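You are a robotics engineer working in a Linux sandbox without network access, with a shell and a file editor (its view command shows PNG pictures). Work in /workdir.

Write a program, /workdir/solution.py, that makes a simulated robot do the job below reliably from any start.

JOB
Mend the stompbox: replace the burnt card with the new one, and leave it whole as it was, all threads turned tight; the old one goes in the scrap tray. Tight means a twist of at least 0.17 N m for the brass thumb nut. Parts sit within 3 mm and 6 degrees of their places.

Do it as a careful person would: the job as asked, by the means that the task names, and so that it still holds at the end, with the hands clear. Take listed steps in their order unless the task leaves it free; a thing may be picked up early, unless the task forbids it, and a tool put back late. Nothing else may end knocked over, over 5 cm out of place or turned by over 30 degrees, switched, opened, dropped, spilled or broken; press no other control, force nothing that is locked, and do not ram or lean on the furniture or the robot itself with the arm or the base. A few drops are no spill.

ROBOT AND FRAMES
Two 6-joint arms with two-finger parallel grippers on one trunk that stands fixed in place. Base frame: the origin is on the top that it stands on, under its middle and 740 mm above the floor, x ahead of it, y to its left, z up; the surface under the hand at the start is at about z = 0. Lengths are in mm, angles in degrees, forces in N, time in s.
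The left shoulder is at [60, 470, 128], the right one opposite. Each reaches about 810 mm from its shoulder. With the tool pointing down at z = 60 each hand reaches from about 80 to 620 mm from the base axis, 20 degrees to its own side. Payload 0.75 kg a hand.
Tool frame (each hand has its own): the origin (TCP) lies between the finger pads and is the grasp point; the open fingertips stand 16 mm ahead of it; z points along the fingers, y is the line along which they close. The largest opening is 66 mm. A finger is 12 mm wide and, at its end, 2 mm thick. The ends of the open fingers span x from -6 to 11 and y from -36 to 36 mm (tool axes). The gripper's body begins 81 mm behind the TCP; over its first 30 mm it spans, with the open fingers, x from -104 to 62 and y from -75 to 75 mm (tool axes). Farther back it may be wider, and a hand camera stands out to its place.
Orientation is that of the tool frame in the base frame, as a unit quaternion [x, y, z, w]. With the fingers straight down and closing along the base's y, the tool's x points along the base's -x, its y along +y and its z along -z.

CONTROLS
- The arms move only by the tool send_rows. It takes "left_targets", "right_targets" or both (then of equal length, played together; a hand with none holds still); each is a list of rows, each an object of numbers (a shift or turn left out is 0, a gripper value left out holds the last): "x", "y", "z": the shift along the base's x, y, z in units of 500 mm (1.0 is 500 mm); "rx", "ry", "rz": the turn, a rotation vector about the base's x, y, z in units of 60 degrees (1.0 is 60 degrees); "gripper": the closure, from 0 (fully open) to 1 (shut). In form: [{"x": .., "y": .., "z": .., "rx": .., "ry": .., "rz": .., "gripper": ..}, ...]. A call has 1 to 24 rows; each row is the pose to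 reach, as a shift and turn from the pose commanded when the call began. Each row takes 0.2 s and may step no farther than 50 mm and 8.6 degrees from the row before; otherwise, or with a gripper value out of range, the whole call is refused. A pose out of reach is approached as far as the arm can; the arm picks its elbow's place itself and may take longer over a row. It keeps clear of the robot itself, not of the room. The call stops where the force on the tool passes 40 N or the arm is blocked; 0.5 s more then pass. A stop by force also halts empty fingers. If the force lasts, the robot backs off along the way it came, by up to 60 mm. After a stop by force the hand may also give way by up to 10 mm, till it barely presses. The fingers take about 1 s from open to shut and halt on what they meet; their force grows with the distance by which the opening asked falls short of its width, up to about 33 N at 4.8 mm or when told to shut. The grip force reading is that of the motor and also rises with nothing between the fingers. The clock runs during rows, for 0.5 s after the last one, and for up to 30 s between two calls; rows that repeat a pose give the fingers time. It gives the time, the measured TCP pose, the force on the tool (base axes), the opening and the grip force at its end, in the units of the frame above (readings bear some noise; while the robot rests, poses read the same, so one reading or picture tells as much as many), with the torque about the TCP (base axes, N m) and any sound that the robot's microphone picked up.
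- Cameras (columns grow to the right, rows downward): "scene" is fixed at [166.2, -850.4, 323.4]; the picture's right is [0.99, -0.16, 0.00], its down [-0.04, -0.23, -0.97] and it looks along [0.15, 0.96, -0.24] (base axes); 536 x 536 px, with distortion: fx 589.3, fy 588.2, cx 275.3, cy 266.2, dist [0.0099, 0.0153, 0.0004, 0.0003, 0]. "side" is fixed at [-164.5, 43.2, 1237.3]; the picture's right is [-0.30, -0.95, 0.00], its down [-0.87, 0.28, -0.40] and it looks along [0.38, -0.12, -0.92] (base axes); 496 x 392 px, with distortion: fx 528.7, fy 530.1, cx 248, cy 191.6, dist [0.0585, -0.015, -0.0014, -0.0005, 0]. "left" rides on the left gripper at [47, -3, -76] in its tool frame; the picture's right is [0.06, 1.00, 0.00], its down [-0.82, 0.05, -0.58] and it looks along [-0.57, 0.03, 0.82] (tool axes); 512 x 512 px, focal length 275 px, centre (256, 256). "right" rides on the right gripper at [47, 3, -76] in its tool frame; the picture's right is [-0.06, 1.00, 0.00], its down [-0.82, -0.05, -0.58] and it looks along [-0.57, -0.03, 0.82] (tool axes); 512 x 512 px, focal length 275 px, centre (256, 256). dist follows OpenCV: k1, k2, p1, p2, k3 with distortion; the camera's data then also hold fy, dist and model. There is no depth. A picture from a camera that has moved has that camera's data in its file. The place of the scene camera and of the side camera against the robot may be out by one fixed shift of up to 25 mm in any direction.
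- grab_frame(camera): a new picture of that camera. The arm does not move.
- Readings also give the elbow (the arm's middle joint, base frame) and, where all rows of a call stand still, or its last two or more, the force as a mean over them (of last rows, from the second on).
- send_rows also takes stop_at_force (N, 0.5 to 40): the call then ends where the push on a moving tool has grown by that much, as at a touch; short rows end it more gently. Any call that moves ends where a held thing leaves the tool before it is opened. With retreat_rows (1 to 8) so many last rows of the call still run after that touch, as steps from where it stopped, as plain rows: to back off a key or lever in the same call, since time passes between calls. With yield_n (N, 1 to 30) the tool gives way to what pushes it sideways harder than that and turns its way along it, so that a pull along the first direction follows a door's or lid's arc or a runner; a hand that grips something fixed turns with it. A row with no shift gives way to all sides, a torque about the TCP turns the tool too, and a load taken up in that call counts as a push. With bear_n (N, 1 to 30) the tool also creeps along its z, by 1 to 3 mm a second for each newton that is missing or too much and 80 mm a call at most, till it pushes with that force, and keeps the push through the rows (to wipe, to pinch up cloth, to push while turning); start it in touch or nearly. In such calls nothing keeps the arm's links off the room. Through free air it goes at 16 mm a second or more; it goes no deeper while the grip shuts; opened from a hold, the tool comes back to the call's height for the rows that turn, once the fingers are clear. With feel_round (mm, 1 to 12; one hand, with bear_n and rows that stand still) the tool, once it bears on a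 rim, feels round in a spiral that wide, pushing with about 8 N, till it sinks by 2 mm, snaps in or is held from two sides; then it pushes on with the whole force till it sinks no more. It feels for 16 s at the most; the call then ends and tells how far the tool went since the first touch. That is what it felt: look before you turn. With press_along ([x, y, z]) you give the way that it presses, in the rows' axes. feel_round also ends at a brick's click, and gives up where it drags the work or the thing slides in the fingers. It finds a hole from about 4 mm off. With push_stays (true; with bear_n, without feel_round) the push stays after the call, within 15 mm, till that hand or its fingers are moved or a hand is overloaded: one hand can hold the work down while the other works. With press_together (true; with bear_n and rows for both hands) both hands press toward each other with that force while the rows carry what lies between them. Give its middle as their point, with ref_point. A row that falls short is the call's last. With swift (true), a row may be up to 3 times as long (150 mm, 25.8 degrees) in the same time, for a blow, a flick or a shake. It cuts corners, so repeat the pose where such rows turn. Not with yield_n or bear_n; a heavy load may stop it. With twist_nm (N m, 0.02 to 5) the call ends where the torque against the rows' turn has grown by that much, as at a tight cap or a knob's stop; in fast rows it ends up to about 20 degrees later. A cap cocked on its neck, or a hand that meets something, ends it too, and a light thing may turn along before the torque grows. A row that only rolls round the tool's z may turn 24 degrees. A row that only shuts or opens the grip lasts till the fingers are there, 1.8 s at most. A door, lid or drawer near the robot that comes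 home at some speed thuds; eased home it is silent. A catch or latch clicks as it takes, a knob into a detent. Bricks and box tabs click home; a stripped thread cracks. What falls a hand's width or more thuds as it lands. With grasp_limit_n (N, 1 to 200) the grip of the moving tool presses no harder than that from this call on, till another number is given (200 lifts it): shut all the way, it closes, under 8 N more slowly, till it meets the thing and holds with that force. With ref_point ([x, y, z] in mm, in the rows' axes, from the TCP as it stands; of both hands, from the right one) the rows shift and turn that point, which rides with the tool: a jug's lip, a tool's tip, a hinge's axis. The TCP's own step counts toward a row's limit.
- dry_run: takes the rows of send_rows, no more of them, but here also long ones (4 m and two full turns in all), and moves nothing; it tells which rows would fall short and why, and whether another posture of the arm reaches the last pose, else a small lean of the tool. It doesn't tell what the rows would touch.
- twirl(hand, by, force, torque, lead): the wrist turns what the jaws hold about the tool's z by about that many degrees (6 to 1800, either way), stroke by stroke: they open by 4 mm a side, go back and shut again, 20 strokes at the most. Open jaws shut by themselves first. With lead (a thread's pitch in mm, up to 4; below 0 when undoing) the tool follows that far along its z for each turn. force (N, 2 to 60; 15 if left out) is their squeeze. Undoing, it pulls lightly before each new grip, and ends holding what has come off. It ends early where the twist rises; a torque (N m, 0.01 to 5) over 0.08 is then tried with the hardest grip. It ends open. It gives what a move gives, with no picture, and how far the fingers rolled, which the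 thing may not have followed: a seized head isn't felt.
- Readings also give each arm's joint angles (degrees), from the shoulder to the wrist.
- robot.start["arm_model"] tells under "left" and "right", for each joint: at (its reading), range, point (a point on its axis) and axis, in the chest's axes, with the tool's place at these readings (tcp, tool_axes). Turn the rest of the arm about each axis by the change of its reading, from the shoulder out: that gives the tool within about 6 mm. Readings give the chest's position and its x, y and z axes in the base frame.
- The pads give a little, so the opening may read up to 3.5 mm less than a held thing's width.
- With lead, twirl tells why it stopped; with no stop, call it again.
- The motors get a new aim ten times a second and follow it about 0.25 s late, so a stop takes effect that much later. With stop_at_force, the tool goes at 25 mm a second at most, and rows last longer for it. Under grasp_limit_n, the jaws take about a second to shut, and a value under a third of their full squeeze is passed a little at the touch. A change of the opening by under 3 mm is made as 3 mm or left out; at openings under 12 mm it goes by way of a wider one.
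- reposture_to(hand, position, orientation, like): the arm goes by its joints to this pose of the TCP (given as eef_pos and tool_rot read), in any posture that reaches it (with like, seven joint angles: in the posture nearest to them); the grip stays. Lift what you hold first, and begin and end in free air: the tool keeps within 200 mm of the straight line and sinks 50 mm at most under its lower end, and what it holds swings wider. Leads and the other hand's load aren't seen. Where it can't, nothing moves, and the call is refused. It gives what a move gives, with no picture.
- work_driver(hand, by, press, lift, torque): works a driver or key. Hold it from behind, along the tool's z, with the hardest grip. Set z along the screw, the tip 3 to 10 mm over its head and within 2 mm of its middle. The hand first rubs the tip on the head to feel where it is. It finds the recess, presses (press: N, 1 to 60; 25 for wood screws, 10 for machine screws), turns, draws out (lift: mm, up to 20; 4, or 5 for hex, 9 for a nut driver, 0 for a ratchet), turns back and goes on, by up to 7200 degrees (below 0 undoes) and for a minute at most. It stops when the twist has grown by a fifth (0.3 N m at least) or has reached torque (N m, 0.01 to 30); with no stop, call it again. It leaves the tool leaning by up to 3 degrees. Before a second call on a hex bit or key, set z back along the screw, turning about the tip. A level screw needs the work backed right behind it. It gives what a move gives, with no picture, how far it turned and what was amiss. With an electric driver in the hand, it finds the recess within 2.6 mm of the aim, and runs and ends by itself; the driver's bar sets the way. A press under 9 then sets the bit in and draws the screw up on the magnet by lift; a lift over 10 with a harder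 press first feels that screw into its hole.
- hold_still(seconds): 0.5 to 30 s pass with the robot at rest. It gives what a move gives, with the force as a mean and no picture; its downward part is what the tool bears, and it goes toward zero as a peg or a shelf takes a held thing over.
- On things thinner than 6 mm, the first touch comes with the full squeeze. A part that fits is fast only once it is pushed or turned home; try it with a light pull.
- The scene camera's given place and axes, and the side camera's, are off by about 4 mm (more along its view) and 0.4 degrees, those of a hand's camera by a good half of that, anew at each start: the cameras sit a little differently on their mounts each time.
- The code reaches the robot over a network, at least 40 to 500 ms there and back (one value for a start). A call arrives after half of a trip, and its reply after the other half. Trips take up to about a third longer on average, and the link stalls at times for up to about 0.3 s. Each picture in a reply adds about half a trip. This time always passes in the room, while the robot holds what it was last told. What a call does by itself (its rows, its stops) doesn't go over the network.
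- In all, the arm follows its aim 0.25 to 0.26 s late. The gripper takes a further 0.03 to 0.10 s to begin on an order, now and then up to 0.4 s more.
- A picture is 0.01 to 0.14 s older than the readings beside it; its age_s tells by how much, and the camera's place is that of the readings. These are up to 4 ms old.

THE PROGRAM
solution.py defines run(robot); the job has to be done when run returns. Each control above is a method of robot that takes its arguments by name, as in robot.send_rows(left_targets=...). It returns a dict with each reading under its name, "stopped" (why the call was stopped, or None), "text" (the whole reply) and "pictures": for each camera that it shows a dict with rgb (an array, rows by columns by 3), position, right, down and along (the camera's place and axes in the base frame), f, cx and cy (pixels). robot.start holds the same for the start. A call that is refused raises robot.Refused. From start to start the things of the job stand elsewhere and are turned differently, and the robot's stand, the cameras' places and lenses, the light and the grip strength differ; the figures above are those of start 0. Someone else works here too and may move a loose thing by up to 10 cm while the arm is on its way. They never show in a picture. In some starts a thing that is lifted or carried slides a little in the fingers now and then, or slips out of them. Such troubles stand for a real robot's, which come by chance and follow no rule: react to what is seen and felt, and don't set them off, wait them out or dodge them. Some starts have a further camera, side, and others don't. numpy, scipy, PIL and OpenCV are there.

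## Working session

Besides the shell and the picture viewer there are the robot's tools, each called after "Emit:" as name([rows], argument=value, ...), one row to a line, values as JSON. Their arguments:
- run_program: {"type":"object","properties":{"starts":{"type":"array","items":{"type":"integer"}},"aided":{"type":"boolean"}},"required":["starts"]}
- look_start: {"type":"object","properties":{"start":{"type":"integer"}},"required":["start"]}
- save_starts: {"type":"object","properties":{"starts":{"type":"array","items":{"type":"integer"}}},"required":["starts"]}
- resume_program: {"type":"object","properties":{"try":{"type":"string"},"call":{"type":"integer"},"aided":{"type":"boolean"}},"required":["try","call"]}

Start 0 reads:
t: 0.0
left_eef_pos: [349.5, 42.1, 216.1]
left_tool_rot: [0.003, 1.0, 0.009, -0.006]
left_ft_force: [-0.9, 0.8, -1.6]
left_torque: [-0.01, -0.04, 0.02]
left_grip_width: 66.1
left_finger_force: 0.0
left_joint angles: [55.9, 39.3, 0.0, 32.5, 0.0, 109.5, 55.5]
left_elbow: [192.0, 274.1, 322.4]
right_eef_pos: [328.0, -259.3, 263.0]
right_tool_rot: [0.0, 1.0, -0.006, -0.008]
right_ft_force: [0.4, 0.2, -0.7]
right_torque: [0.03, -0.02, 0.04]
right_grip_width: 66.1
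right_finger_force: 0.0
right_joint angles: [38.2, -2.4, 0.0, 86.2, 0.0, 97.4, 38.1]
right_elbow: [96.9, -441.0, 429.9]
chest position: [0.1, 0.0, 128.3]
chest axes: [[1.0, -0.0002, 0.0], [0.0002, 1.0, 0.0], [0.0, 0.0, 1.0]]
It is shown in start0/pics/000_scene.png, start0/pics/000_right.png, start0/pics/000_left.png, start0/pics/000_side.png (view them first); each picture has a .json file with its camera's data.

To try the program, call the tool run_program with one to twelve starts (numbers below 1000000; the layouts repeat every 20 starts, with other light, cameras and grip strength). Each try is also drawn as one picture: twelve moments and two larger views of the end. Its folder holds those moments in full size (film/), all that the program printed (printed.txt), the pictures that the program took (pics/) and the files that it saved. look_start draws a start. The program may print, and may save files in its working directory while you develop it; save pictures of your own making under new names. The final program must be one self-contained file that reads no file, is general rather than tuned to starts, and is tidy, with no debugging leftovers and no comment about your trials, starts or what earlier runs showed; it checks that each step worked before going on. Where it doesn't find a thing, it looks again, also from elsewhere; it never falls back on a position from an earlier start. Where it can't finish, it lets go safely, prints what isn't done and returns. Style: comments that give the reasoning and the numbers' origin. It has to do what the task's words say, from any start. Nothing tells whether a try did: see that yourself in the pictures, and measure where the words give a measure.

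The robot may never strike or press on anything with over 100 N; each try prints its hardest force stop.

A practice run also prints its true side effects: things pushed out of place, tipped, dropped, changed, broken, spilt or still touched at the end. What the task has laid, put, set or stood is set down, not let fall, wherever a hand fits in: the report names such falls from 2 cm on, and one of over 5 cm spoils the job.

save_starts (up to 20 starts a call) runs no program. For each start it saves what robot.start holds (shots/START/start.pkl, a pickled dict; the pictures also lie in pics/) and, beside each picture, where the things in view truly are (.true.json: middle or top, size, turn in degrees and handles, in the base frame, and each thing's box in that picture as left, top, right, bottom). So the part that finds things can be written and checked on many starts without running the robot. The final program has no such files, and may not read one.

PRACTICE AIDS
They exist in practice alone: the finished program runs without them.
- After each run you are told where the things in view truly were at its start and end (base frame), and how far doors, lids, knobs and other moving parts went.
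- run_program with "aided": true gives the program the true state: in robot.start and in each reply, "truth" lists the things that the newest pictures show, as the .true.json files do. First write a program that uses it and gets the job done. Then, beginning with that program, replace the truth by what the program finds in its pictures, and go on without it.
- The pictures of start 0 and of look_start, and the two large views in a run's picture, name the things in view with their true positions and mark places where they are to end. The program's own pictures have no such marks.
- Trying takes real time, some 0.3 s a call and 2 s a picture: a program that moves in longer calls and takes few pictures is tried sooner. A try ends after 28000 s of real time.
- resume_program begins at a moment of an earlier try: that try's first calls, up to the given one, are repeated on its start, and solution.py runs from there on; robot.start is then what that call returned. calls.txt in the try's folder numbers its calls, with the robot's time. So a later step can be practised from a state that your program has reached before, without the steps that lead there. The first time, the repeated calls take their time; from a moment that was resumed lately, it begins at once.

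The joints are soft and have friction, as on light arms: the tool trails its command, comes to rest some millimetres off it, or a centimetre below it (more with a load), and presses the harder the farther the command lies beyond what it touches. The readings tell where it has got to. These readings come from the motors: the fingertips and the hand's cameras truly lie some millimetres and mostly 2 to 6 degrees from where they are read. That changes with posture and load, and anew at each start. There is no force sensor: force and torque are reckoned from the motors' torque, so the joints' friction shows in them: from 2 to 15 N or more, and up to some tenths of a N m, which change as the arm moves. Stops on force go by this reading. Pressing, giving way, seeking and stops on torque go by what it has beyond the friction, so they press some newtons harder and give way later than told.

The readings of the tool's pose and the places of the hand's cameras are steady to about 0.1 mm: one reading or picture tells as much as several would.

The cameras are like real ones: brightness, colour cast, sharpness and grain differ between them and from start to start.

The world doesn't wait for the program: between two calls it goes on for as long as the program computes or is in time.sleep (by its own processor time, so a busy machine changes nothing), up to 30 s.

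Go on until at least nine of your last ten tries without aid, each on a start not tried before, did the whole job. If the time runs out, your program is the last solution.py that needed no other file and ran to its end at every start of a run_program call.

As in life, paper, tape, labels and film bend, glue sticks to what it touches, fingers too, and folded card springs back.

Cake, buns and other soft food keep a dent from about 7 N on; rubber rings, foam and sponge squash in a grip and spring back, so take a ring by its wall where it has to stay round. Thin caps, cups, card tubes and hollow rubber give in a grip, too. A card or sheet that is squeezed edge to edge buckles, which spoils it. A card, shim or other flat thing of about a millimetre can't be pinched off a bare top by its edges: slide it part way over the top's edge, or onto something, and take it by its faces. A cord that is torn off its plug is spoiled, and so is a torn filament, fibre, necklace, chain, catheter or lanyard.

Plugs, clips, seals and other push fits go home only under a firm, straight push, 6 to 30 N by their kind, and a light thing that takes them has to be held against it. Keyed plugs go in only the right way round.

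```bash
cd /workdir; ls -laR . | head -50; cat start0/pics/*.json; nproc; free -g; python3 -c "import cv2, numpy, scipy; print(cv2.__version__, numpy.__version__, scipy.__version__)"
```

```text
.:
total 16
drwxr-xr-x  4 agent agent 4096 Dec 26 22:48 .
drwxr-xr-x 22 root  root  4096 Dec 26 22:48 ..
drwxr-xr-x  2 agent agent 4096 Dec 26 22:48 pics
drwxr-xr-x  3 agent agent 4096 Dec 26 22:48 start0

./pics:
total 8
drwxr-xr-x 2 agent agent 4096 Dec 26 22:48 .
drwxr-xr-x 4 agent agent 4096 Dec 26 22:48 ..

./start0:
total 12
drwxr-xr-x 3 agent agent 4096 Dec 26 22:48 .
drwxr-xr-x 4 agent agent 4096 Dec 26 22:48 ..
drwxr-xr-x 2 agent agent 4096 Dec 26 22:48 pics

./start0/pics:
total 1528
drwxr-xr-x 2 agent agent   4096 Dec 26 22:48 .
drwxr-xr-x 3 agent agent   4096 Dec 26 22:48 ..
-rw-r--r-- 1 agent agent    192 Jan  1  1970 000_left.json
-rw-r--r-- 1 agent agent 417681 Jan  1  1970 000_left.png
-rw-r--r-- 1 agent agent    197 Jan  1  1970 000_right.json
-rw-r--r-- 1 agent agent 427634 Jan  1  1970 000_right.png
-rw-r--r-- 1 agent agent    272 Jan  1  1970 000_scene.json
-rw-r--r-- 1 agent agent 426758 Jan  1  1970 000_scene.png
-rw-r--r-- 1 agent agent    276 Jan  1  1970 000_side.json
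-rw-r--r-- 1 agent agent 261523 Jan  1  1970 000_side.png
{"position": [303.6, 38.3, 293.2], "right": [-0.0521, 0.9984, 0.0211], "down": [0.824, 0.0311, 0.5658], "along": [0.5641, 0.0469, -0.8244], "f": 275.4, "cx": 256.0, "cy": 256.0, "age_s": 0.03}{"position": [282.2, -256.6, 340.1], "right": [0.059, 0.9982, -0.0127], "down": [0.8255, -0.0416, 0.5629], "along": [0.5613, -0.0436, -0.8265], "f": 275.4, "cx": 256.0, "cy": 256.0, "age_s": 0.045}{"position": [166.2, -850.4, 323.4], "right": [0.9874, -0.1582, 0.0], "down": [-0.0376, -0.2347, -0.9713], "along": [0.1536, 0.9591, -0.2377], "f": 589.3, "cx": 275.3, "cy": 266.2, "fy": 588.2, "dist": [0.0099, 0.0153, 0.0004, 0.0003, 0], "model": "radial", "age_s": 0.08}{"position": [-164.5, 43.2, 1237.3], "right": [-0.3042, -0.9526, 0.0], "down": [-0.8742, 0.2792, -0.3972], "along": [0.3783, -0.1208, -0.9177], "f": 528.7, "cx": 248.0, "cy": 191.6, "fy": 530.1, "dist": [0.0585, -0.015, -0.0014, -0.0005, 0], "model": "radial", "age_s": 0.086}2
               total        used        free      shared  buff/cache   available
Mem:               3           0           3           0           0           3
Swap:              0           0           0
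4.12.0 2.3.5 1.16.1
```

View /workdir/start0/pics/000_scene.png

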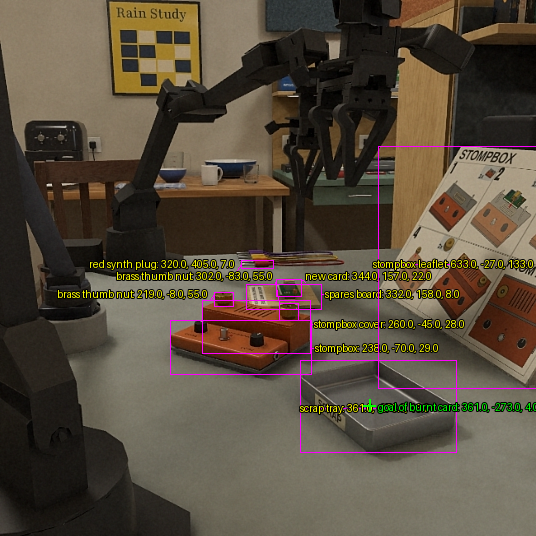

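View /workdir/start0/pics/000_right.png

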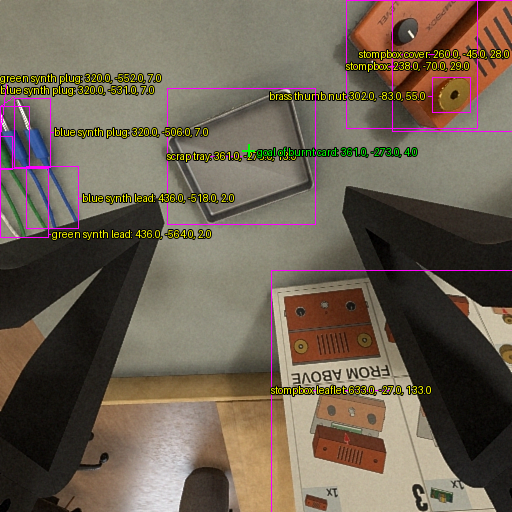

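View /workdir/start0/pics/000_left.png

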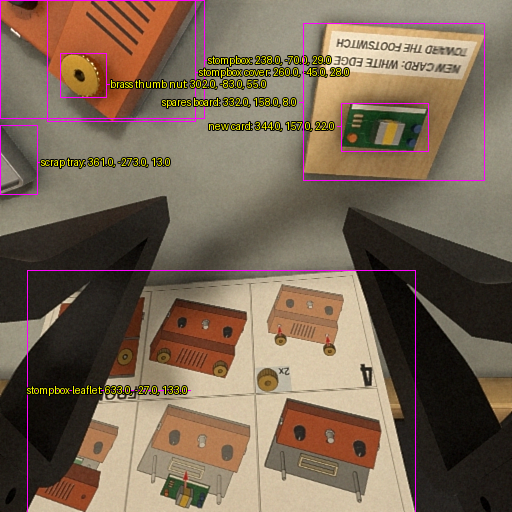

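View /workdir/start0/pics/000_side.png

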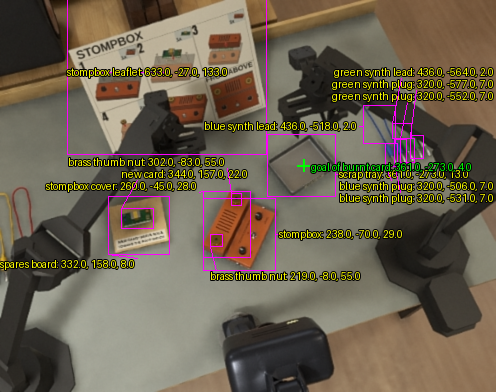

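Emit:
save_starts(starts=[0,1,2,3,4,5,6,7,8,9,10,11,12,13,14,15,16,17,18,19])

```text
shots/0: start.pkl, pics/000_scene.true.json, pics/000_right.true.json, pics/000_left.true.json, pics/000_side.true.json
shots/1: start.pkl, pics/000_scene.true.json, pics/000_right.true.json, pics/000_left.true.json, pics/000_side.true.json
shots/2: start.pkl, pics/000_scene.true.json, pics/000_right.true.json, pics/000_left.true.json, pics/000_side.true.json
shots/3: start.pkl, pics/000_scene.true.json, pics/000_right.true.json, pics/000_left.true.json, pics/000_side.true.json
shots/4: start.pkl, pics/000_scene.true.json, pics/000_right.true.json, pics/000_left.true.json, pics/000_side.true.json
shots/5: start.pkl, pics/000_scene.true.json, pics/000_right.true.json, pics/000_left.true.json, pics/000_side.true.json
shots/6: start.pkl, pics/000_scene.true.json, pics/000_right.true.json, pics/000_left.true.json, pics/000_side.true.json
shots/7: start.pkl, pics/000_scene.true.json, pics/000_right.true.json, pics/000_left.true.json, pics/000_side.true.json
shots/8: start.pkl, pics/000_scene.true.json, pics/000_right.true.json, pics/000_left.true.json, pics/000_side.true.json
shots/9: start.pkl, pics/000_scene.true.json, pics/000_right.true.json, pics/000_left.true.json, pics/000_side.true.json
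shots/10: start.pkl, pics/000_scene.true.json, pics/000_right.true.json, pics/000_left.true.json, pics/000_side.true.json
shots/11: start.pkl, pics/000_scene.true.json, pics/000_right.true.json, pics/000_left.true.json, pics/000_side.true.json
shots/12: start.pkl, pics/000_scene.true.json, pics/000_right.true.json, pics/000_left.true.json, pics/000_side.true.json
shots/13: start.pkl, pics/000_scene.true.json, pics/000_right.true.json, pics/000_left.true.json, pics/000_side.true.json
shots/14: start.pkl, pics/000_scene.true.json, pics/000_right.true.json, pics/000_left.true.json, pics/000_side.true.json
shots/15: start.pkl, pics/000_scene.true.json, pics/000_right.true.json, pics/000_left.true.json, pics/000_side.true.json
shots/16: start.pkl, pics/000_scene.true.json, pics/000_right.true.json, pics/000_left.true.json, pics/000_side.true.json
shots/17: start.pkl, pics/000_scene.true.json, pics/000_right.true.json, pics/000_left.true.json, pics/000_side.true.json
shots/18: start.pkl, pics/000_scene.true.json, pics/000_right.true.json, pics/000_left.true.json, pics/000_side.true.json
shots/19: start.pkl, pics/000_scene.true.json, pics/000_right.true.json, pics/000_left.true.json, pics/000_side.true.json
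```

```bash
cd /workdir; ls shots/0 shots/0/pics; cat shots/0/pics/000_side.true.json; python3 -c "
import pickle,pprint
s=pickle.load(open('shots/0/start.pkl','rb'))
for k,v in s.items():
    if k=='pictures':
        for c,p in v.items(): print(c,{a:(b if a!='rgb' else b.shape) for a,b in p.items()})
    else: print(k, repr(v))
"
```

```text
shots/0:
pics
start.pkl

shots/0/pics:
000_left.json
000_left.png
000_left.true.json
000_right.json
000_right.png
000_right.true.json
000_scene.json
000_scene.png
000_scene.true.json
000_side.json
000_side.png
000_side.true.json
{"time_s": 0.0, "things": [{"name": "stompbox", "centre": [238.0, -70.0, 29.0], "size": [156.0, 126.0, 57.0], "yaw": -42.0, "tilt": 0, "foot_top_z": [0.0, 57.0], "box": [203, 198, 275, 270]}, {"name": "stompbox cover", "centre": [260.0, -45.0, 28.0], "size": [150.0, 52.0, 38.0], "yaw": -42.0, "tilt": 0, "foot_top_z": [9.0, 47.0], "box": [203, 191, 250, 257]}, {"name": "new card", "centre": [344.0, 157.0, 22.0], "size": [70.0, 36.0, 26.0], "yaw": -94.0, "tilt": 0, "foot_top_z": [9.0, 35.0], "box": [121, 208, 153, 228]}, {"name": "brass thumb nut", "centre": [219.0, -8.0, 55.0], "size": [25.0, 25.0, 17.0], "yaw": -42.0, "tilt": 0, "foot_top_z": [47.0, 64.0], "box": [210, 234, 222, 246]}, {"name": "brass thumb nut", "centre": [302.0, -83.0, 55.0], "size": [25.0, 25.0, 17.0], "yaw": -42.0, "tilt": 0, "foot_top_z": [47.0, 64.0], "box": [231, 193, 241, 205]}, {"name": "scrap tray", "top": [361.0, -273.0, 4.0], "size": [128.0, 98.0], "yaw": -73.0}, {"name": "spares board", "centre": [332.0, 158.0, 8.0], "size": [130.0, 120.0, 15.0], "yaw": -94.0, "tilt": 0, "foot_top_z": [0.0, 16.0], "box": [108, 196, 169, 254]}, {"name": "scrap tray", "centre": [361.0, -273.0, 13.0], "size": [140.0, 110.0, 25.0], "yaw": -73.0,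 "tilt": 0, "foot_top_z": [0.0, 25.0], "box": [267, 134, 335, 196]}, {"name": "stompbox leaflet", "centre": [633.0, -27.0, 133.0], "size": [420.0, 193.0, 265.0], "yaw": -85.0, "tilt": 0, "foot_top_z": [0.0, 265.0], "box": [67, -7, 266, 154]}, {"name": "blue synth plug", "centre": [320.0, -506.0, 7.0], "size": [14.0, 14.0, 70.0], "yaw": -90.0, "tilt": 90, "foot_top_z": [0.0, 14.0], "box": [385, 143, 397, 166]}, {"name": "blue synth plug", "centre": [320.0, -531.0, 7.0], "size": [14.0, 14.0, 70.0], "yaw": -90.0, "tilt": 90, "foot_top_z": [0.0, 14.0], "box": [394, 139, 406, 163]}, {"name": "blue synth lead", "centre": [436.0, -518.0, 2.0], "corners": [[504.0, -530.0, 2.0], [505.0, -504.0, 2.0], [353.0, -506.0, 7.0], [353.0, -531.0, 7.0]], "top_z": 7.0, "box": [363, 105, 395, 143]}, {"name": "green synth plug", "centre": [320.0, -552.0, 7.0], "size": [14.0, 14.0, 70.0], "yaw": -90.0, "tilt": 90, "foot_top_z": [0.0, 14.0], "box": [400, 138, 414, 162]}, {"name": "green synth plug", "centre": [320.0, -577.0, 7.0], "size": [14.0, 14.0, 70.0], "yaw": -90.0, "tilt": 90, "foot_top_z": [0.0, 14.0], "box": [410, 135, 423, 158]}, {"name": "green synth lead", "centre": [436.0, -564.0, 2.0], "corners": [[511.0, -571.0, 2.0], [509.0, -553.0, 2.0], [353.0, -552.0, 7.0], [353.0, -577.0, 7.0]], "top_z": 7.0, "box": [392, 123, 411, 138]}, {"name": "red synth plug", "centre": [320.0, 405.0, 7.0], "size": [14.0, 14.0, 70.0], "yaw": -90.0, "tilt": 90, "foot_top_z": [0.0, 14.0]}]}stopped None
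text 't: 0.0\nleft_eef_pos: [349.5, 42.1, 216.1]\nleft_tool_rot: [0.003, 1.0, 0.009, -0.006]\nleft_ft_force: [-0.9, 0.8, -1.6]\nleft_torque: [-0.01, -0.04, 0.02]\nleft_grip_width: 66.1\nleft_finger_force: 0.0\nleft_joint angles: [55.9, 39.3, 0.0, 32.5, 0.0, 109.5, 55.5]\nleft_elbow: [192.0, 274.1, 322.4]\nright_eef_pos: [328.0, -259.3, 263.0]\nright_tool_rot: [0.0, 1.0, -0.006, -0.008]\nright_ft_force: [0.4, 0.2, -0.7]\nright_torque: [0.03, -0.02, 0.04]\nright_grip_width: 66.1\nright_finger_force: 0.0\nright_joint angles: [38.2, -2.4, 0.0, 86.2, 0.0, 97.4, 38.1]\nright_elbow: [96.9, -441.0, 429.9]\nchest position: [0.1, 0.0, 128.3]\nchest axes: [[1.0, -0.0002, 0.0], [0.0002, 1.0, 0.0], [0.0, 0.0, 1.0]]'
t 0.0
left_eef_pos [349.5, 42.1, 216.1]
left_tool_rot [0.003, 1.0, 0.009, -0.006]
left_ft_force [-0.9, 0.8, -1.6]
left_torque [-0.01, -0.04, 0.02]
left_grip_width 66.1
left_finger_force 0.0
left_joint angles [55.9, 39.3, 0.0, 32.5, 0.0, 109.5, 55.5]
left_elbow [192.0, 274.1, 322.4]
right_eef_pos [328.0, -259.3, 263.0]
right_tool_rot [0.0, 1.0, -0.006, -0.008]
right_ft_force [0.4, 0.2, -0.7]
right_torque [0.03, -0.02, 0.04]
right_grip_width 66.1
right_finger_force 0.0
right_joint angles [38.2, -2.4, 0.0, 86.2, 0.0, 97.4, 38.1]
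right_elbow [96.9, -441.0, 429.9]
chest position [0.1, 0.0, 128.3]
chest axes [[1.0, -0.0002, 0.0], [0.0002, 1.0, 0.0], [0.0, 0.0, 1.0]]
scene {'position': array([ 166.2, -850.4,  323.4]), 'right': array([ 0.9874, -0.1582,  0.    ]), 'down': array([-0.0376, -0.2347, -0.9713]), 'along': array([ 0.1536,  0.9591, -0.2377]), 'f': 589.3, 'cx': 275.3, 'cy': 266.2, 'fy': 588.2, 'dist': array([0.0099, 0.0153, 0.0004, 0.0003, 0.    ]), 'model': 'radial', 'age_s': 0.08, 'rgb': (536, 536, 3)}
right {'position': array([ 282.2, -256.6,  340.1]), 'right': array([ 0.059 ,  0.9982, -0.0127]), 'down': array([ 0.8255, -0.0416,  0.5629]), 'along': array([ 0.5613, -0.0436, -0.8265]), 'f': 275.4, 'cx': 256.0, 'cy': 256.0, 'age_s': 0.045, 'rgb': (512, 512, 3)}
left {'position': array([303.6,  38.3, 293.2]), 'right': array([-0.0521,  0.9984,  0.0211]), 'down': array([0.824 , 0.0311, 0.5658]), 'along': array([ 0.5641,  0.0469, -0.8244]), 'f': 275.4, 'cx': 256.0, 'cy': 256.0, 'age_s': 0.03, 'rgb': (512, 512, 3)}
side {'position': array([-164.5,   43.2, 1237.3]), 'right': array([-0.3042, -0.9526,  0.    ]), 'down': array([-0.8742,  0.2792, -0.3972]), 'along': array([ 0.3783, -0.1208, -0.9177]), 'f': 528.7, 'cx': 248.0, 'cy': 191.6, 'fy': 530.1, 'dist': array([ 0.0585, -0.015 , -0.0014, -0.0005,  0.    ]), 'model': 'radial', 'age_s': 0.086, 'rgb': (392, 496, 3)}
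arm_model {'left': {'at': [55.93, 39.33, 0.0, 32.51, -0.03, 109.5, 55.46], 'range': [[-175.0, 175.0], [-104.0, 70.0], [0.0, 0.0], [2.0, 178.0], [-175.0, 175.0], [-105.0, 126.0], [-175.0, 175.0]], 'point': [[60.0, 470.0, -48.0], [60.0, 470.0, 0.0], [60.0, 470.0, 0.0], [192.3, 274.3, 194.3], [298.8, 116.9, 256.6], [352.0, 38.2, 287.8], [350.7, 40.3, 183.1]], 'axis': [[0.0, 0.0, -1.0], [0.8283, 0.5602, 0.0], [0.0, 0.0, 0.0], [0.8283, 0.5602, 0.0], [-0.5323, 0.7871, -0.3116], [0.8283, 0.5604, 0.0004], [0.0128, -0.0197, 0.9997]], 'slides': [False, False, False, False, False, False, False], 'tcp': [349.6, 42.1, 88.1], 'tool_axes': [[-0.9999, 0.0071, 0.0122], [0.0074, 0.9998, 0.0196], [-0.012, 0.0197, -0.9997]]}, 'right': {'at': [38.19, -2.44, 0.0, 86.23, 0.0, 97.37, 38.08], 'range': [[-175.0, 175.0], [-104.0, 70.0], [0.0, 0.0], [2.0, 178.0], [-175.0, 175.0], [-105.0, 126.0], [-175.0, 175.0]], 'point': [[60.0, -470.0, -48.0], [60.0, -470.0, 0.0], [60.0, -470.0, 0.0], [96.7, -441.1, 302.3], [253.0, -318.2, 323.9], [331.1, -256.7, 334.8], [329.5, -258.0, 230.0]], 'axis': [[0.0, 0.0, 1.0], [-0.6183, 0.7859, 0.0], [0.0, 0.0, 0.0], [-0.6183, 0.7859, 0.0], [0.7813, 0.6147, 0.1082], [-0.6183, 0.7859, 0.0001], [-0.016, -0.0125, -0.9998]], 'slides': [False, False, False, False, False, False, False], 'tcp': [328.0, -259.2, 135.1], 'tool_axes': [[-0.9999, -0.0011, 0.0152], [-0.0012, 0.9999, -0.0125], [-0.0152, -0.0125, -0.9998]]}}
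```

```bash
cd /workdir; mkdir -p tmp; cat > tmp/ov.py <<'E'
import pickle,json,glob,numpy as np,cv2
for i in range(20):
    s=pickle.load(open(f'shots/{i}/start.pkl','rb'))
    T={}
    for f in glob.glob(f'shots/{i}/pics/*.true.json'):
        for t in json.load(open(f))['things']:
            if 'centre' in t and 'synth' not in t['name']:
                T[(t['name'],tuple(t['centre']))]=t
    print('==',i,list(s['pictures']),s['left_eef_pos'],s['right_eef_pos'],s['chest position'],s['arm_model']['left']['point'][1],s['arm_model']['right']['point'][1], s['pictures']['scene']['position'])
    for k,t in sorted(T.items()):
        print('   ',t['name'],t['centre'],t['size'],t['yaw'],t['tilt'],t['foot_top_z'])
E
python3 tmp/ov.py
```

```text
== 0 ['scene', 'right', 'left', 'side'] [349.5, 42.1, 216.1] [328.0, -259.3, 263.0] [0.1, 0.0, 128.3] [60.0, 470.0, 0.0] [60.0, -470.0, 0.0] [ 166.2 -850.4  323.4]
    brass thumb nut [219.0, -8.0, 55.0] [25.0, 25.0, 17.0] -42.0 0 [47.0, 64.0]
    brass thumb nut [302.0, -83.0, 55.0] [25.0, 25.0, 17.0] -42.0 0 [47.0, 64.0]
    new card [344.0, 157.0, 22.0] [70.0, 36.0, 26.0] -94.0 0 [9.0, 35.0]
    scrap tray [361.0, -273.0, 13.0] [140.0, 110.0, 25.0] -73.0 0 [0.0, 25.0]
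    spares board [332.0, 158.0, 8.0] [130.0, 120.0, 15.0] -94.0 0 [0.0, 16.0]
    stompbox [238.0, -70.0, 29.0] [156.0, 126.0, 57.0] -42.0 0 [0.0, 57.0]
    stompbox cover [260.0, -45.0, 28.0] [150.0, 52.0, 38.0] -42.0 0 [9.0, 47.0]
    stompbox leaflet [633.0, -27.0, 133.0] [420.0, 193.0, 265.0] -85.0 0 [0.0, 265.0]
== 1 ['scene', 'right', 'left', 'side'] [372.6, 188.7, 217.5] [325.4, -134.7, 246.3] [0.3, 0.0, 127.8] [60.0, 470.0, 0.0] [60.0, -470.0, 0.0] [  126.2 -1053.8   494.5]
    brass thumb nut [421.0, -39.0, 55.0] [25.0, 25.0, 17.0] -98.0 0 [47.0, 64.0]
    brass thumb nut [436.0, 72.0, 55.0] [25.0, 25.0, 17.0] -98.0 0 [47.0, 64.0]
    new card [353.0, 229.0, 22.0] [70.0, 36.0, 26.0] -91.0 0 [9.0, 35.0]
    scrap tray [348.0, -203.0, 13.0] [140.0, 110.0, 25.0] -80.0 0 [0.0, 25.0]
    spares board [341.0, 229.0, 8.0] [130.0, 120.0, 15.0] -91.0 0 [0.0, 16.0]
    stompbox [396.0, 21.0, 29.0] [156.0, 126.0, 57.0] -98.0 0 [0.0, 57.0]
    stompbox cover [428.0, 16.0, 28.0] [150.0, 52.0, 38.0] -98.0 0 [9.0, 47.0]
    stompbox leaflet [616.0, 0.0, 133.0] [420.0, 193.0, 265.0] -80.0 0 [0.0, 265.0]
== 2 ['scene', 'right', 'left', 'side'] [317.0, 156.6, 218.4] [314.6, -158.7, 218.5] [0.1, -0.1, 128.1] [60.0, 470.0, 0.0] [60.0, -470.0, 0.0] [-222.4  627.   408.6]
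    brass thumb nut [219.0, -65.0, 55.0] [25.0, 25.0, 17.0] -94.0 0 [47.0, 64.0]
    brass thumb nut [227.0, 47.0, 55.0] [25.0, 25.0, 17.0] -94.0 0 [47.0, 64.0]
    new card [308.0, 237.0, 22.0] [70.0, 36.0, 26.0] -54.0 0 [9.0, 35.0]
    scrap tray [313.0, -199.0, 13.0] [140.0, 110.0, 25.0] -74.0 0 [0.0, 25.0]
    spares board [298.0, 230.0, 8.0] [130.0, 120.0, 15.0] -54.0 0 [0.0, 16.0]
    stompbox [190.0, -7.0, 29.0] [156.0, 126.0, 57.0] -94.0 0 [0.0, 57.0]
    stompbox cover [223.0, -9.0, 28.0] [150.0, 52.0, 38.0] -94.0 0 [9.0, 47.0]
    stompbox leaflet [591.0, -22.0, 133.0] [420.0, 193.0, 265.0] -87.0 0 [0.0, 265.0]
== 3 ['scene', 'right', 'left', 'side'] [302.7, 184.3, 264.4] [346.9, -55.3, 215.6] [0.0, 0.2, 128.0] [60.0, 470.0, 0.0] [60.0, -470.0, 0.0] [-333.6 -466.9  423. ]
    brass thumb nut [294.0, 123.0, 55.0] [25.0, 25.0, 17.0] -70.0 0 [47.0, 64.0]
    brass thumb nut [332.0, 18.0, 55.0] [25.0, 25.0, 17.0] -70.0 0 [47.0, 64.0]
    new card [246.0, 276.0, 22.0] [70.0, 36.0, 26.0] -76.0 0 [9.0, 35.0]
    scrap tray [261.0, -188.0, 13.0] [140.0, 110.0, 25.0] -68.0 0 [0.0, 25.0]
    spares board [235.0, 273.0, 8.0] [130.0, 120.0, 15.0] -76.0 0 [0.0, 16.0]
    stompbox [282.0, 59.0, 29.0] [156.0, 126.0, 57.0] -70.0 0 [0.0, 57.0]
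    stompbox cover [313.0, 71.0, 28.0] [150.0, 52.0, 38.0] -70.0 0 [9.0, 47.0]
    stompbox leaflet [533.0, 42.0, 133.0] [420.0, 193.0, 265.0] -93.0 0 [0.0, 265.0]
== 4 ['scene', 'right', 'left', 'side'] [349.3, 229.4, 218.5] [334.4, -107.5, 217.2] [0.1, 0.1, 128.0] [60.0, 470.0, 0.0] [60.0, -470.0, 0.0] [-415.   384.9  506.1]
    brass thumb nut [158.0, 83.0, 55.0] [25.0, 25.0, 17.0] -55.0 0 [47.0, 64.0]
    brass thumb nut [222.0, -9.0, 55.0] [25.0, 25.0, 17.0] -55.0 0 [47.0, 64.0]
    new card [300.0, 208.0, 22.0] [70.0, 36.0, 26.0] -97.0 0 [9.0, 35.0]
    scrap tray [313.0, -190.0, 13.0] [140.0, 110.0, 25.0] -86.0 0 [0.0, 25.0]
    spares board [288.0, 210.0, 8.0] [130.0, 120.0, 15.0] -97.0 0 [0.0, 16.0]
    stompbox [163.0, 19.0, 29.0] [156.0, 126.0, 57.0] -55.0 0 [0.0, 57.0]
    stompbox cover [190.0, 37.0, 28.0] [150.0, 52.0, 38.0] -55.0 0 [9.0, 47.0]
    stompbox leaflet [562.0, -13.0, 133.0] [420.0, 193.0, 265.0] -78.0 0 [0.0, 265.0]
== 5 ['scene', 'right', 'left', 'side'] [332.9, 116.9, 217.7] [314.9, -159.7, 265.9] [-0.0, -0.2, 127.9] [60.0, 470.0, 0.0] [60.0, -470.0, 0.0] [  132.1 -1088.8   562.6]
    brass thumb nut [176.0, -38.0, 55.0] [25.0, 25.0, 17.0] -148.0 0 [47.0, 64.0]
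    brass thumb nut [270.0, 22.0, 55.0] [25.0, 25.0, 17.0] -148.0 0 [47.0, 64.0]
    new card [355.0, 235.0, 22.0] [70.0, 36.0, 26.0] -96.0 0 [9.0, 35.0]
    scrap tray [345.0, -234.0, 13.0] [140.0, 110.0, 25.0] -94.0 0 [0.0, 25.0]
    spares board [343.0, 236.0, 8.0] [130.0, 120.0, 15.0] -96.0 0 [0.0, 16.0]
    stompbox [205.0, 20.0, 29.0] [156.0, 126.0, 57.0] -148.0 0 [0.0, 57.0]
    stompbox cover [223.0, -8.0, 28.0] [150.0, 52.0, 38.0] -148.0 0 [9.0, 47.0]
    stompbox leaflet [618.0, 18.0, 133.0] [420.0, 193.0, 265.0] -79.0 0 [0.0, 265.0]
== 6 ['scene', 'right', 'left', 'side'] [339.2, 95.8, 217.5] [316.4, -156.6, 273.3] [0.1, 0.1, 128.0] [60.0, 470.0, 0.0] [60.0, -470.0, 0.0] [-258.3 -541.8  450.7]
    brass thumb nut [363.0, 43.0, 55.0] [25.0, 25.0, 17.0] -66.0 0 [47.0, 64.0]
    brass thumb nut [409.0, -59.0, 55.0] [25.0, 25.0, 17.0] -66.0 0 [47.0, 64.0]
    new card [309.0, 230.0, 22.0] [70.0, 36.0, 26.0] -79.0 0 [9.0, 35.0]
    scrap tray [290.0, -231.0, 13.0] [140.0, 110.0, 25.0] -121.0 0 [0.0, 25.0]
    spares board [297.0, 228.0, 8.0] [130.0, 120.0, 15.0] -79.0 0 [0.0, 16.0]
    stompbox [356.0, -21.0, 29.0] [156.0, 126.0, 57.0] -66.0 0 [0.0, 57.0]
    stompbox cover [386.0, -8.0, 28.0] [150.0, 52.0, 38.0] -66.0 0 [9.0, 47.0]
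    stompbox leaflet [575.0, 3.0, 133.0] [420.0, 193.0, 265.0] -92.0 0 [0.0, 265.0]
== 7 ['scene', 'right', 'left', 'side'] [326.7, 261.4, 272.9] [346.5, -58.7, 236.5] [-0.0, -0.0, 127.9] [60.0, 470.0, 0.0] [60.0, -470.0, 0.0] [-398.3 -506.9  320.7]
    brass thumb nut [178.0, 131.0, 55.0] [25.0, 25.0, 17.0] -59.0 0 [47.0, 64.0]
    brass thumb nut [236.0, 35.0, 55.0] [25.0, 25.0, 17.0] -59.0 0 [47.0, 64.0]
    new card [263.0, 258.0, 22.0] [70.0, 36.0, 26.0] -85.0 0 [9.0, 35.0]
    scrap tray [242.0, -181.0, 13.0] [140.0, 110.0, 25.0] -57.0 0 [0.0, 25.0]
    spares board [251.0, 257.0, 8.0] [130.0, 120.0, 15.0] -85.0 0 [0.0, 16.0]
    stompbox [179.0, 66.0, 29.0] [156.0, 126.0, 57.0] -59.0 0 [0.0, 57.0]
    stompbox cover [207.0, 83.0, 28.0] [150.0, 52.0, 38.0] -59.0 0 [9.0, 47.0]
    stompbox leaflet [521.0, 31.0, 133.0] [420.0, 193.0, 265.0] -94.0 0 [0.0, 265.0]
== 8 ['scene', 'right', 'left', 'side'] [303.0, 182.9, 274.7] [274.4, -86.9, 277.5] [-0.2, -0.1, 128.0] [60.0, 470.0, 0.0] [60.0, -470.0, 0.0] [ -20.4 1083.1  460.2]
    brass thumb nut [323.0, 10.0, 55.0] [25.0, 25.0, 17.0] -139.0 0 [47.0, 64.0]
    brass thumb nut [408.0, 84.0, 55.0] [25.0, 25.0, 17.0] -139.0 0 [47.0, 64.0]
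    new card [303.0, 274.0, 22.0] [70.0, 36.0, 26.0] -109.0 0 [9.0, 35.0]
    scrap tray [292.0, -156.0, 13.0] [140.0, 110.0, 25.0] -80.0 0 [0.0, 25.0]
    spares board [292.0, 278.0, 8.0] [130.0, 120.0, 15.0] -109.0 0 [0.0, 16.0]
    stompbox [344.0, 72.0, 29.0] [156.0, 126.0, 57.0] -139.0 0 [0.0, 57.0]
    stompbox cover [366.0, 47.0, 28.0] [150.0, 52.0, 38.0] -139.0 0 [9.0, 47.0]
    stompbox leaflet [573.0, 29.0, 133.0] [420.0, 193.0, 265.0] -91.0 0 [0.0, 265.0]
== 9 ['scene', 'right', 'left', 'side'] [328.7, 127.5, 217.3] [326.0, -133.1, 218.0] [0.1, -0.0, 128.0] [60.0, 470.0, 0.0] [60.0, -470.0, 0.0] [-571.9 1122.5  781.4]
    brass thumb nut [234.0, -36.0, 55.0] [25.0, 25.0, 17.0] -125.0 0 [47.0, 64.0]
    brass thumb nut [299.0, 55.0, 55.0] [25.0, 25.0, 17.0] -125.0 0 [47.0, 64.0]
    new card [360.0, 213.0, 22.0] [70.0, 36.0, 26.0] -87.0 0 [9.0, 35.0]
    scrap tray [360.0, -227.0, 13.0] [140.0, 110.0, 25.0] -89.0 0 [0.0, 25.0]
    spares board [348.0, 212.0, 8.0] [130.0, 120.0, 15.0] -87.0 0 [0.0, 16.0]
    stompbox [239.0, 29.0, 29.0] [156.0, 126.0, 57.0] -125.0 0 [0.0, 57.0]
    stompbox cover [266.0, 10.0, 28.0] [150.0, 52.0, 38.0] -125.0 0 [9.0, 47.0]
    stompbox leaflet [649.0, -9.0, 133.0] [420.0, 193.0, 265.0] -93.0 0 [0.0, 265.0]
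== 10 ['scene', 'right', 'left', 'side'] [331.7, 122.3, 244.5] [327.7, -128.3, 217.8] [-0.0, -0.3, 127.8] [60.0, 470.0, 0.0] [60.0, -470.0, 0.0] [135.9 723.2 464.6]
    brass thumb nut [242.0, -61.0, 55.0] [25.0, 25.0, 17.0] -97.0 0 [47.0, 64.0]
    brass thumb nut [257.0, 50.0, 55.0] [25.0, 25.0, 17.0] -97.0 0 [47.0, 64.0]
    new card [308.0, 236.0, 22.0] [70.0, 36.0, 26.0] -102.0 0 [9.0, 35.0]
    scrap tray [292.0, -204.0, 13.0] [140.0, 110.0, 25.0] -74.0 0 [0.0, 25.0]
    spares board [296.0, 239.0, 8.0] [130.0, 120.0, 15.0] -102.0 0 [0.0, 16.0]
    stompbox [217.0, -1.0, 29.0] [156.0, 126.0, 57.0] -97.0 0 [0.0, 57.0]
    stompbox cover [250.0, -5.0, 28.0] [150.0, 52.0, 38.0] -97.0 0 [9.0, 47.0]
    stompbox leaflet [573.0, 27.0, 133.0] [420.0, 193.0, 265.0] -96.0 0 [0.0, 265.0]
== 11 ['scene', 'right', 'left', 'side'] [328.5, 130.4, 250.1] [299.8, -186.3, 259.2] [-0.1, 0.0, 127.9] [60.0, 470.0, 0.0] [60.0, -470.0, 0.0] [-259.6  399.9  430.3]
    brass thumb nut [347.0, 37.0, 55.0] [25.0, 25.0, 17.0] -66.0 0 [47.0, 64.0]
    brass thumb nut [393.0, -65.0, 55.0] [25.0, 25.0, 17.0] -66.0 0 [47.0, 64.0]
    new card [305.0, 166.0, 22.0] [70.0, 36.0, 26.0] -115.0 0 [9.0, 35.0]
    scrap tray [312.0, -237.0, 13.0] [140.0, 110.0, 25.0] -96.0 0 [0.0, 25.0]
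    spares board [294.0, 171.0, 8.0] [130.0, 120.0, 15.0] -115.0 0 [0.0, 16.0]
    stompbox [340.0, -27.0, 29.0] [156.0, 126.0, 57.0] -66.0 0 [0.0, 57.0]
    stompbox cover [370.0, -14.0, 28.0] [150.0, 52.0, 38.0] -66.0 0 [9.0, 47.0]
    stompbox leaflet [590.0, -42.0, 133.0] [420.0, 193.0, 265.0] -84.0 0 [0.0, 265.0]
== 12 ['scene', 'right', 'left', 'side'] [334.8, 111.5, 254.7] [324.6, -135.8, 217.2] [0.1, 0.1, 127.9] [60.0, 470.0, 0.0] [60.0, -470.0, 0.0] [  -73.5 -1040.1   487.7]
    brass thumb nut [417.0, -77.0, 55.0] [25.0, 25.0, 17.0] -97.0 0 [47.0, 64.0]
    brass thumb nut [430.0, 34.0, 55.0] [25.0, 25.0, 17.0] -97.0 0 [47.0, 64.0]
    new card [362.0, 165.0, 22.0] [70.0, 36.0, 26.0] -96.0 0 [9.0, 35.0]
    scrap tray [361.0, -231.0, 13.0] [140.0, 110.0, 25.0] -107.0 0 [0.0, 25.0]
    spares board [350.0, 166.0, 8.0] [130.0, 120.0, 15.0] -96.0 0 [0.0, 16.0]
    stompbox [391.0, -18.0, 29.0] [156.0, 126.0, 57.0] -97.0 0 [0.0, 57.0]
    stompbox cover [423.0, -22.0, 28.0] [150.0, 52.0, 38.0] -97.0 0 [9.0, 47.0]
    stompbox leaflet [614.0, -67.0, 133.0] [420.0, 193.0, 265.0] -93.0 0 [0.0, 265.0]
== 13 ['scene', 'right', 'left', 'side'] [325.2, 136.9, 217.8] [263.4, -117.4, 275.6] [-0.0, 0.1, 128.1] [60.0, 470.0, 0.0] [60.0, -470.0, 0.0] [176.6 708.8 423. ]
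    brass thumb nut [361.0, 90.0, 55.0] [25.0, 25.0, 17.0] -61.0 0 [47.0, 64.0]
    brass thumb nut [415.0, -9.0, 55.0] [25.0, 25.0, 17.0] -61.0 0 [47.0, 64.0]
    new card [306.0, 229.0, 22.0] [70.0, 36.0, 26.0] -81.0 0 [9.0, 35.0]
    scrap tray [313.0, -226.0, 13.0] [140.0, 110.0, 25.0] -81.0 0 [0.0, 25.0]
    spares board [294.0, 227.0, 8.0] [130.0, 120.0, 15.0] -81.0 0 [0.0, 16.0]
    stompbox [359.0, 25.0, 29.0] [156.0, 126.0, 57.0] -61.0 0 [0.0, 57.0]
    stompbox cover [388.0, 41.0, 28.0] [150.0, 52.0, 38.0] -61.0 0 [9.0, 47.0]
    stompbox leaflet [590.0, -29.0, 133.0] [420.0, 193.0, 265.0] -96.0 0 [0.0, 265.0]
== 14 ['scene', 'right', 'left', 'side'] [327.7, 130.9, 217.8] [311.5, -165.2, 242.0] [0.2, -0.0, 127.7] [60.0, 470.0, 0.0] [60.0, -470.0, 0.0] [-211.9  564.7  434.9]
    brass thumb nut [189.0, -44.0, 55.0] [25.0, 25.0, 17.0] -158.0 0 [47.0, 64.0]
    brass thumb nut [293.0, -2.0, 55.0] [25.0, 25.0, 17.0] -158.0 0 [47.0, 64.0]
    new card [303.0, 211.0, 22.0] [70.0, 36.0, 26.0] -83.0 0 [9.0, 35.0]
    scrap tray [306.0, -233.0, 13.0] [140.0, 110.0, 25.0] -102.0 0 [0.0, 25.0]
    spares board [291.0, 209.0, 8.0] [130.0, 120.0, 15.0] -83.0 0 [0.0, 16.0]
    stompbox [229.0, 8.0, 29.0] [156.0, 126.0, 57.0] -158.0 0 [0.0, 57.0]
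    stompbox cover [241.0, -23.0, 28.0] [150.0, 52.0, 38.0] -158.0 0 [9.0, 47.0]
    stompbox leaflet [575.0, -10.0, 133.0] [420.0, 193.0, 265.0] -95.0 0 [0.0, 265.0]
== 15 ['scene', 'right', 'left', 'side'] [315.7, 161.1, 282.7] [333.9, -110.5, 217.5] [-0.0, -0.1, 128.0] [60.0, 470.0, 0.0] [60.0, -470.0, 0.0] [122.9 735.8 294.7]
    brass thumb nut [311.0, -40.0, 55.0] [25.0, 25.0, 17.0] -122.0 0 [47.0, 64.0]
    brass thumb nut [370.0, 56.0, 55.0] [25.0, 25.0, 17.0] -122.0 0 [47.0, 64.0]
    new card [296.0, 227.0, 22.0] [70.0, 36.0, 26.0] -98.0 0 [9.0, 35.0]
    scrap tray [295.0, -219.0, 13.0] [140.0, 110.0, 25.0] -97.0 0 [0.0, 25.0]
    spares board [284.0, 229.0, 8.0] [130.0, 120.0, 15.0] -98.0 0 [0.0, 16.0]
    stompbox [312.0, 25.0, 29.0] [156.0, 126.0, 57.0] -122.0 0 [0.0, 57.0]
    stompbox cover [340.0, 8.0, 28.0] [150.0, 52.0, 38.0] -122.0 0 [9.0, 47.0]
    stompbox leaflet [563.0, 24.0, 133.0] [420.0, 193.0, 265.0] -92.0 0 [0.0, 265.0]
== 16 ['scene', 'right', 'left', 'side'] [294.7, 196.0, 258.0] [330.0, -123.3, 263.5] [0.1, 0.1, 128.1] [60.0, 470.0, 0.0] [60.0, -470.0, 0.0] [-398.4  441.5  332.8]
    brass thumb nut [177.0, 79.0, 55.0] [25.0, 25.0, 17.0] -52.0 0 [47.0, 64.0]
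    brass thumb nut [246.0, -9.0, 55.0] [25.0, 25.0, 17.0] -52.0 0 [47.0, 64.0]
    new card [294.0, 211.0, 22.0] [70.0, 36.0, 26.0] -88.0 0 [9.0, 35.0]
    scrap tray [307.0, -187.0, 13.0] [140.0, 110.0, 25.0] -70.0 0 [0.0, 25.0]
    spares board [282.0, 210.0, 8.0] [130.0, 120.0, 15.0] -88.0 0 [0.0, 16.0]
    stompbox [186.0, 14.0, 29.0] [156.0, 126.0, 57.0] -52.0 0 [0.0, 57.0]
    stompbox cover [211.0, 35.0, 28.0] [150.0, 52.0, 38.0] -52.0 0 [9.0, 47.0]
    stompbox leaflet [573.0, 17.0, 133.0] [420.0, 193.0, 265.0] -78.0 0 [0.0, 265.0]
== 17 ['scene', 'right', 'left', 'side'] [366.9, 199.5, 217.5] [324.2, -137.2, 217.8] [-0.1, 0.2, 128.1] [60.0, 470.0, 0.0] [60.0, -470.0, 0.0] [ 238.2 1109.5  348.1]
    brass thumb nut [160.0, 64.0, 55.0] [25.0, 25.0, 17.0] -38.0 0 [47.0, 64.0]
    brass thumb nut [248.0, -6.0, 55.0] [25.0, 25.0, 17.0] -38.0 0 [47.0, 64.0]
    new card [297.0, 223.0, 22.0] [70.0, 36.0, 26.0] -97.0 0 [9.0, 35.0]
    scrap tray [294.0, -209.0, 13.0] [140.0, 110.0, 25.0] -93.0 0 [0.0, 25.0]
    spares board [286.0, 224.0, 8.0] [130.0, 120.0, 15.0] -97.0 0 [0.0, 16.0]
    stompbox [184.0, 3.0, 29.0] [156.0, 126.0, 57.0] -38.0 0 [0.0, 57.0]
    stompbox cover [204.0, 29.0, 28.0] [150.0, 52.0, 38.0] -38.0 0 [9.0, 47.0]
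    stompbox leaflet [561.0, -31.0, 133.0] [420.0, 193.0, 265.0] -105.0 0 [0.0, 265.0]
== 18 ['scene', 'right', 'left', 'side'] [324.9, 137.3, 217.2] [326.8, -130.8, 218.1] [-0.1, -0.2, 128.0] [60.0, 470.0, 0.0] [60.0, -470.0, 0.0] [-311.9 -551.8  464.8]
    brass thumb nut [199.0, -63.0, 55.0] [25.0, 25.0, 17.0] -142.0 0 [47.0, 64.0]
    brass thumb nut [287.0, 5.0, 55.0] [25.0, 25.0, 17.0] -142.0 0 [47.0, 64.0]
    new card [306.0, 227.0, 22.0] [70.0, 36.0, 26.0] -80.0 0 [9.0, 35.0]
    scrap tray [313.0, -223.0, 13.0] [140.0, 110.0, 25.0] -66.0 0 [0.0, 25.0]
    spares board [294.0, 225.0, 8.0] [130.0, 120.0, 15.0] -80.0 0 [0.0, 16.0]
    stompbox [223.0, -3.0, 29.0] [156.0, 126.0, 57.0] -142.0 0 [0.0, 57.0]
    stompbox cover [243.0, -29.0, 28.0] [150.0, 52.0, 38.0] -142.0 0 [9.0, 47.0]
    stompbox leaflet [566.0, 28.0, 133.0] [420.0, 193.0, 265.0] -89.0 0 [0.0, 265.0]
== 19 ['scene', 'right', 'left', 'side'] [341.0, 90.6, 216.9] [349.8, -227.1, 218.9] [-0.1, -0.1, 127.9] [60.0, 470.0, 0.0] [60.0, -470.0, 0.0] [-176.6  568.   443.5]
    brass thumb nut [287.0, -89.0, 55.0] [25.0, 25.0, 17.0] -105.0 0 [47.0, 64.0]
    brass thumb nut [316.0, 19.0, 55.0] [25.0, 25.0, 17.0] -105.0 0 [47.0, 64.0]
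    new card [312.0, 208.0, 22.0] [70.0, 36.0, 26.0] -118.0 0 [9.0, 35.0]
    scrap tray [285.0, -206.0, 13.0] [140.0, 110.0, 25.0] -92.0 0 [0.0, 25.0]
    spares board [302.0, 214.0, 8.0] [130.0, 120.0, 15.0] -118.0 0 [0.0, 16.0]
    stompbox [270.0, -26.0, 29.0] [156.0, 126.0, 57.0] -105.0 0 [0.0, 57.0]
    stompbox cover [302.0, -35.0, 28.0] [150.0, 52.0, 38.0] -105.0 0 [9.0, 47.0]
    stompbox leaflet [565.0, -8.0, 133.0] [420.0, 193.0, 265.0] -89.0 0 [0.0, 265.0]
```

```bash
cd /workdir; cat > tmp/mont.py <<'E'
import pickle,numpy as np,cv2,sys
def mont(ims,cols):
    h=max(i.shape[0] for i in ims); w=max(i.shape[1] for i in ims)
    rows=(len(ims)+cols-1)//cols
    o=np.zeros((rows*h,cols*w,3),np.uint8)
    for k,i in enumerate(ims):
        o[(k//cols)*h:(k//cols)*h+i.shape[0],(k%cols)*w:(k%cols)*w+i.shape[1]]=i
    return o
if __name__=='__main__':
    for cam in ['scene','left','right','side']:
        for part in range(2):
            ims=[]
            for i in range(part*10,part*10+10):
                s=pickle.load(open(f'shots/{i}/start.pkl','rb'))
                im=s['pictures'][cam]['rgb'][:,:,::-1].copy()
                cv2.putText(im,str(i),(5,25),0,0.8,(0,255,255),2)
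                ims.append(im)
            cv2.imwrite(f'tmp/m_{cam}{part}.png',mont(ims,4))
E
python3 tmp/mont.py
```

```text
(no output)
```

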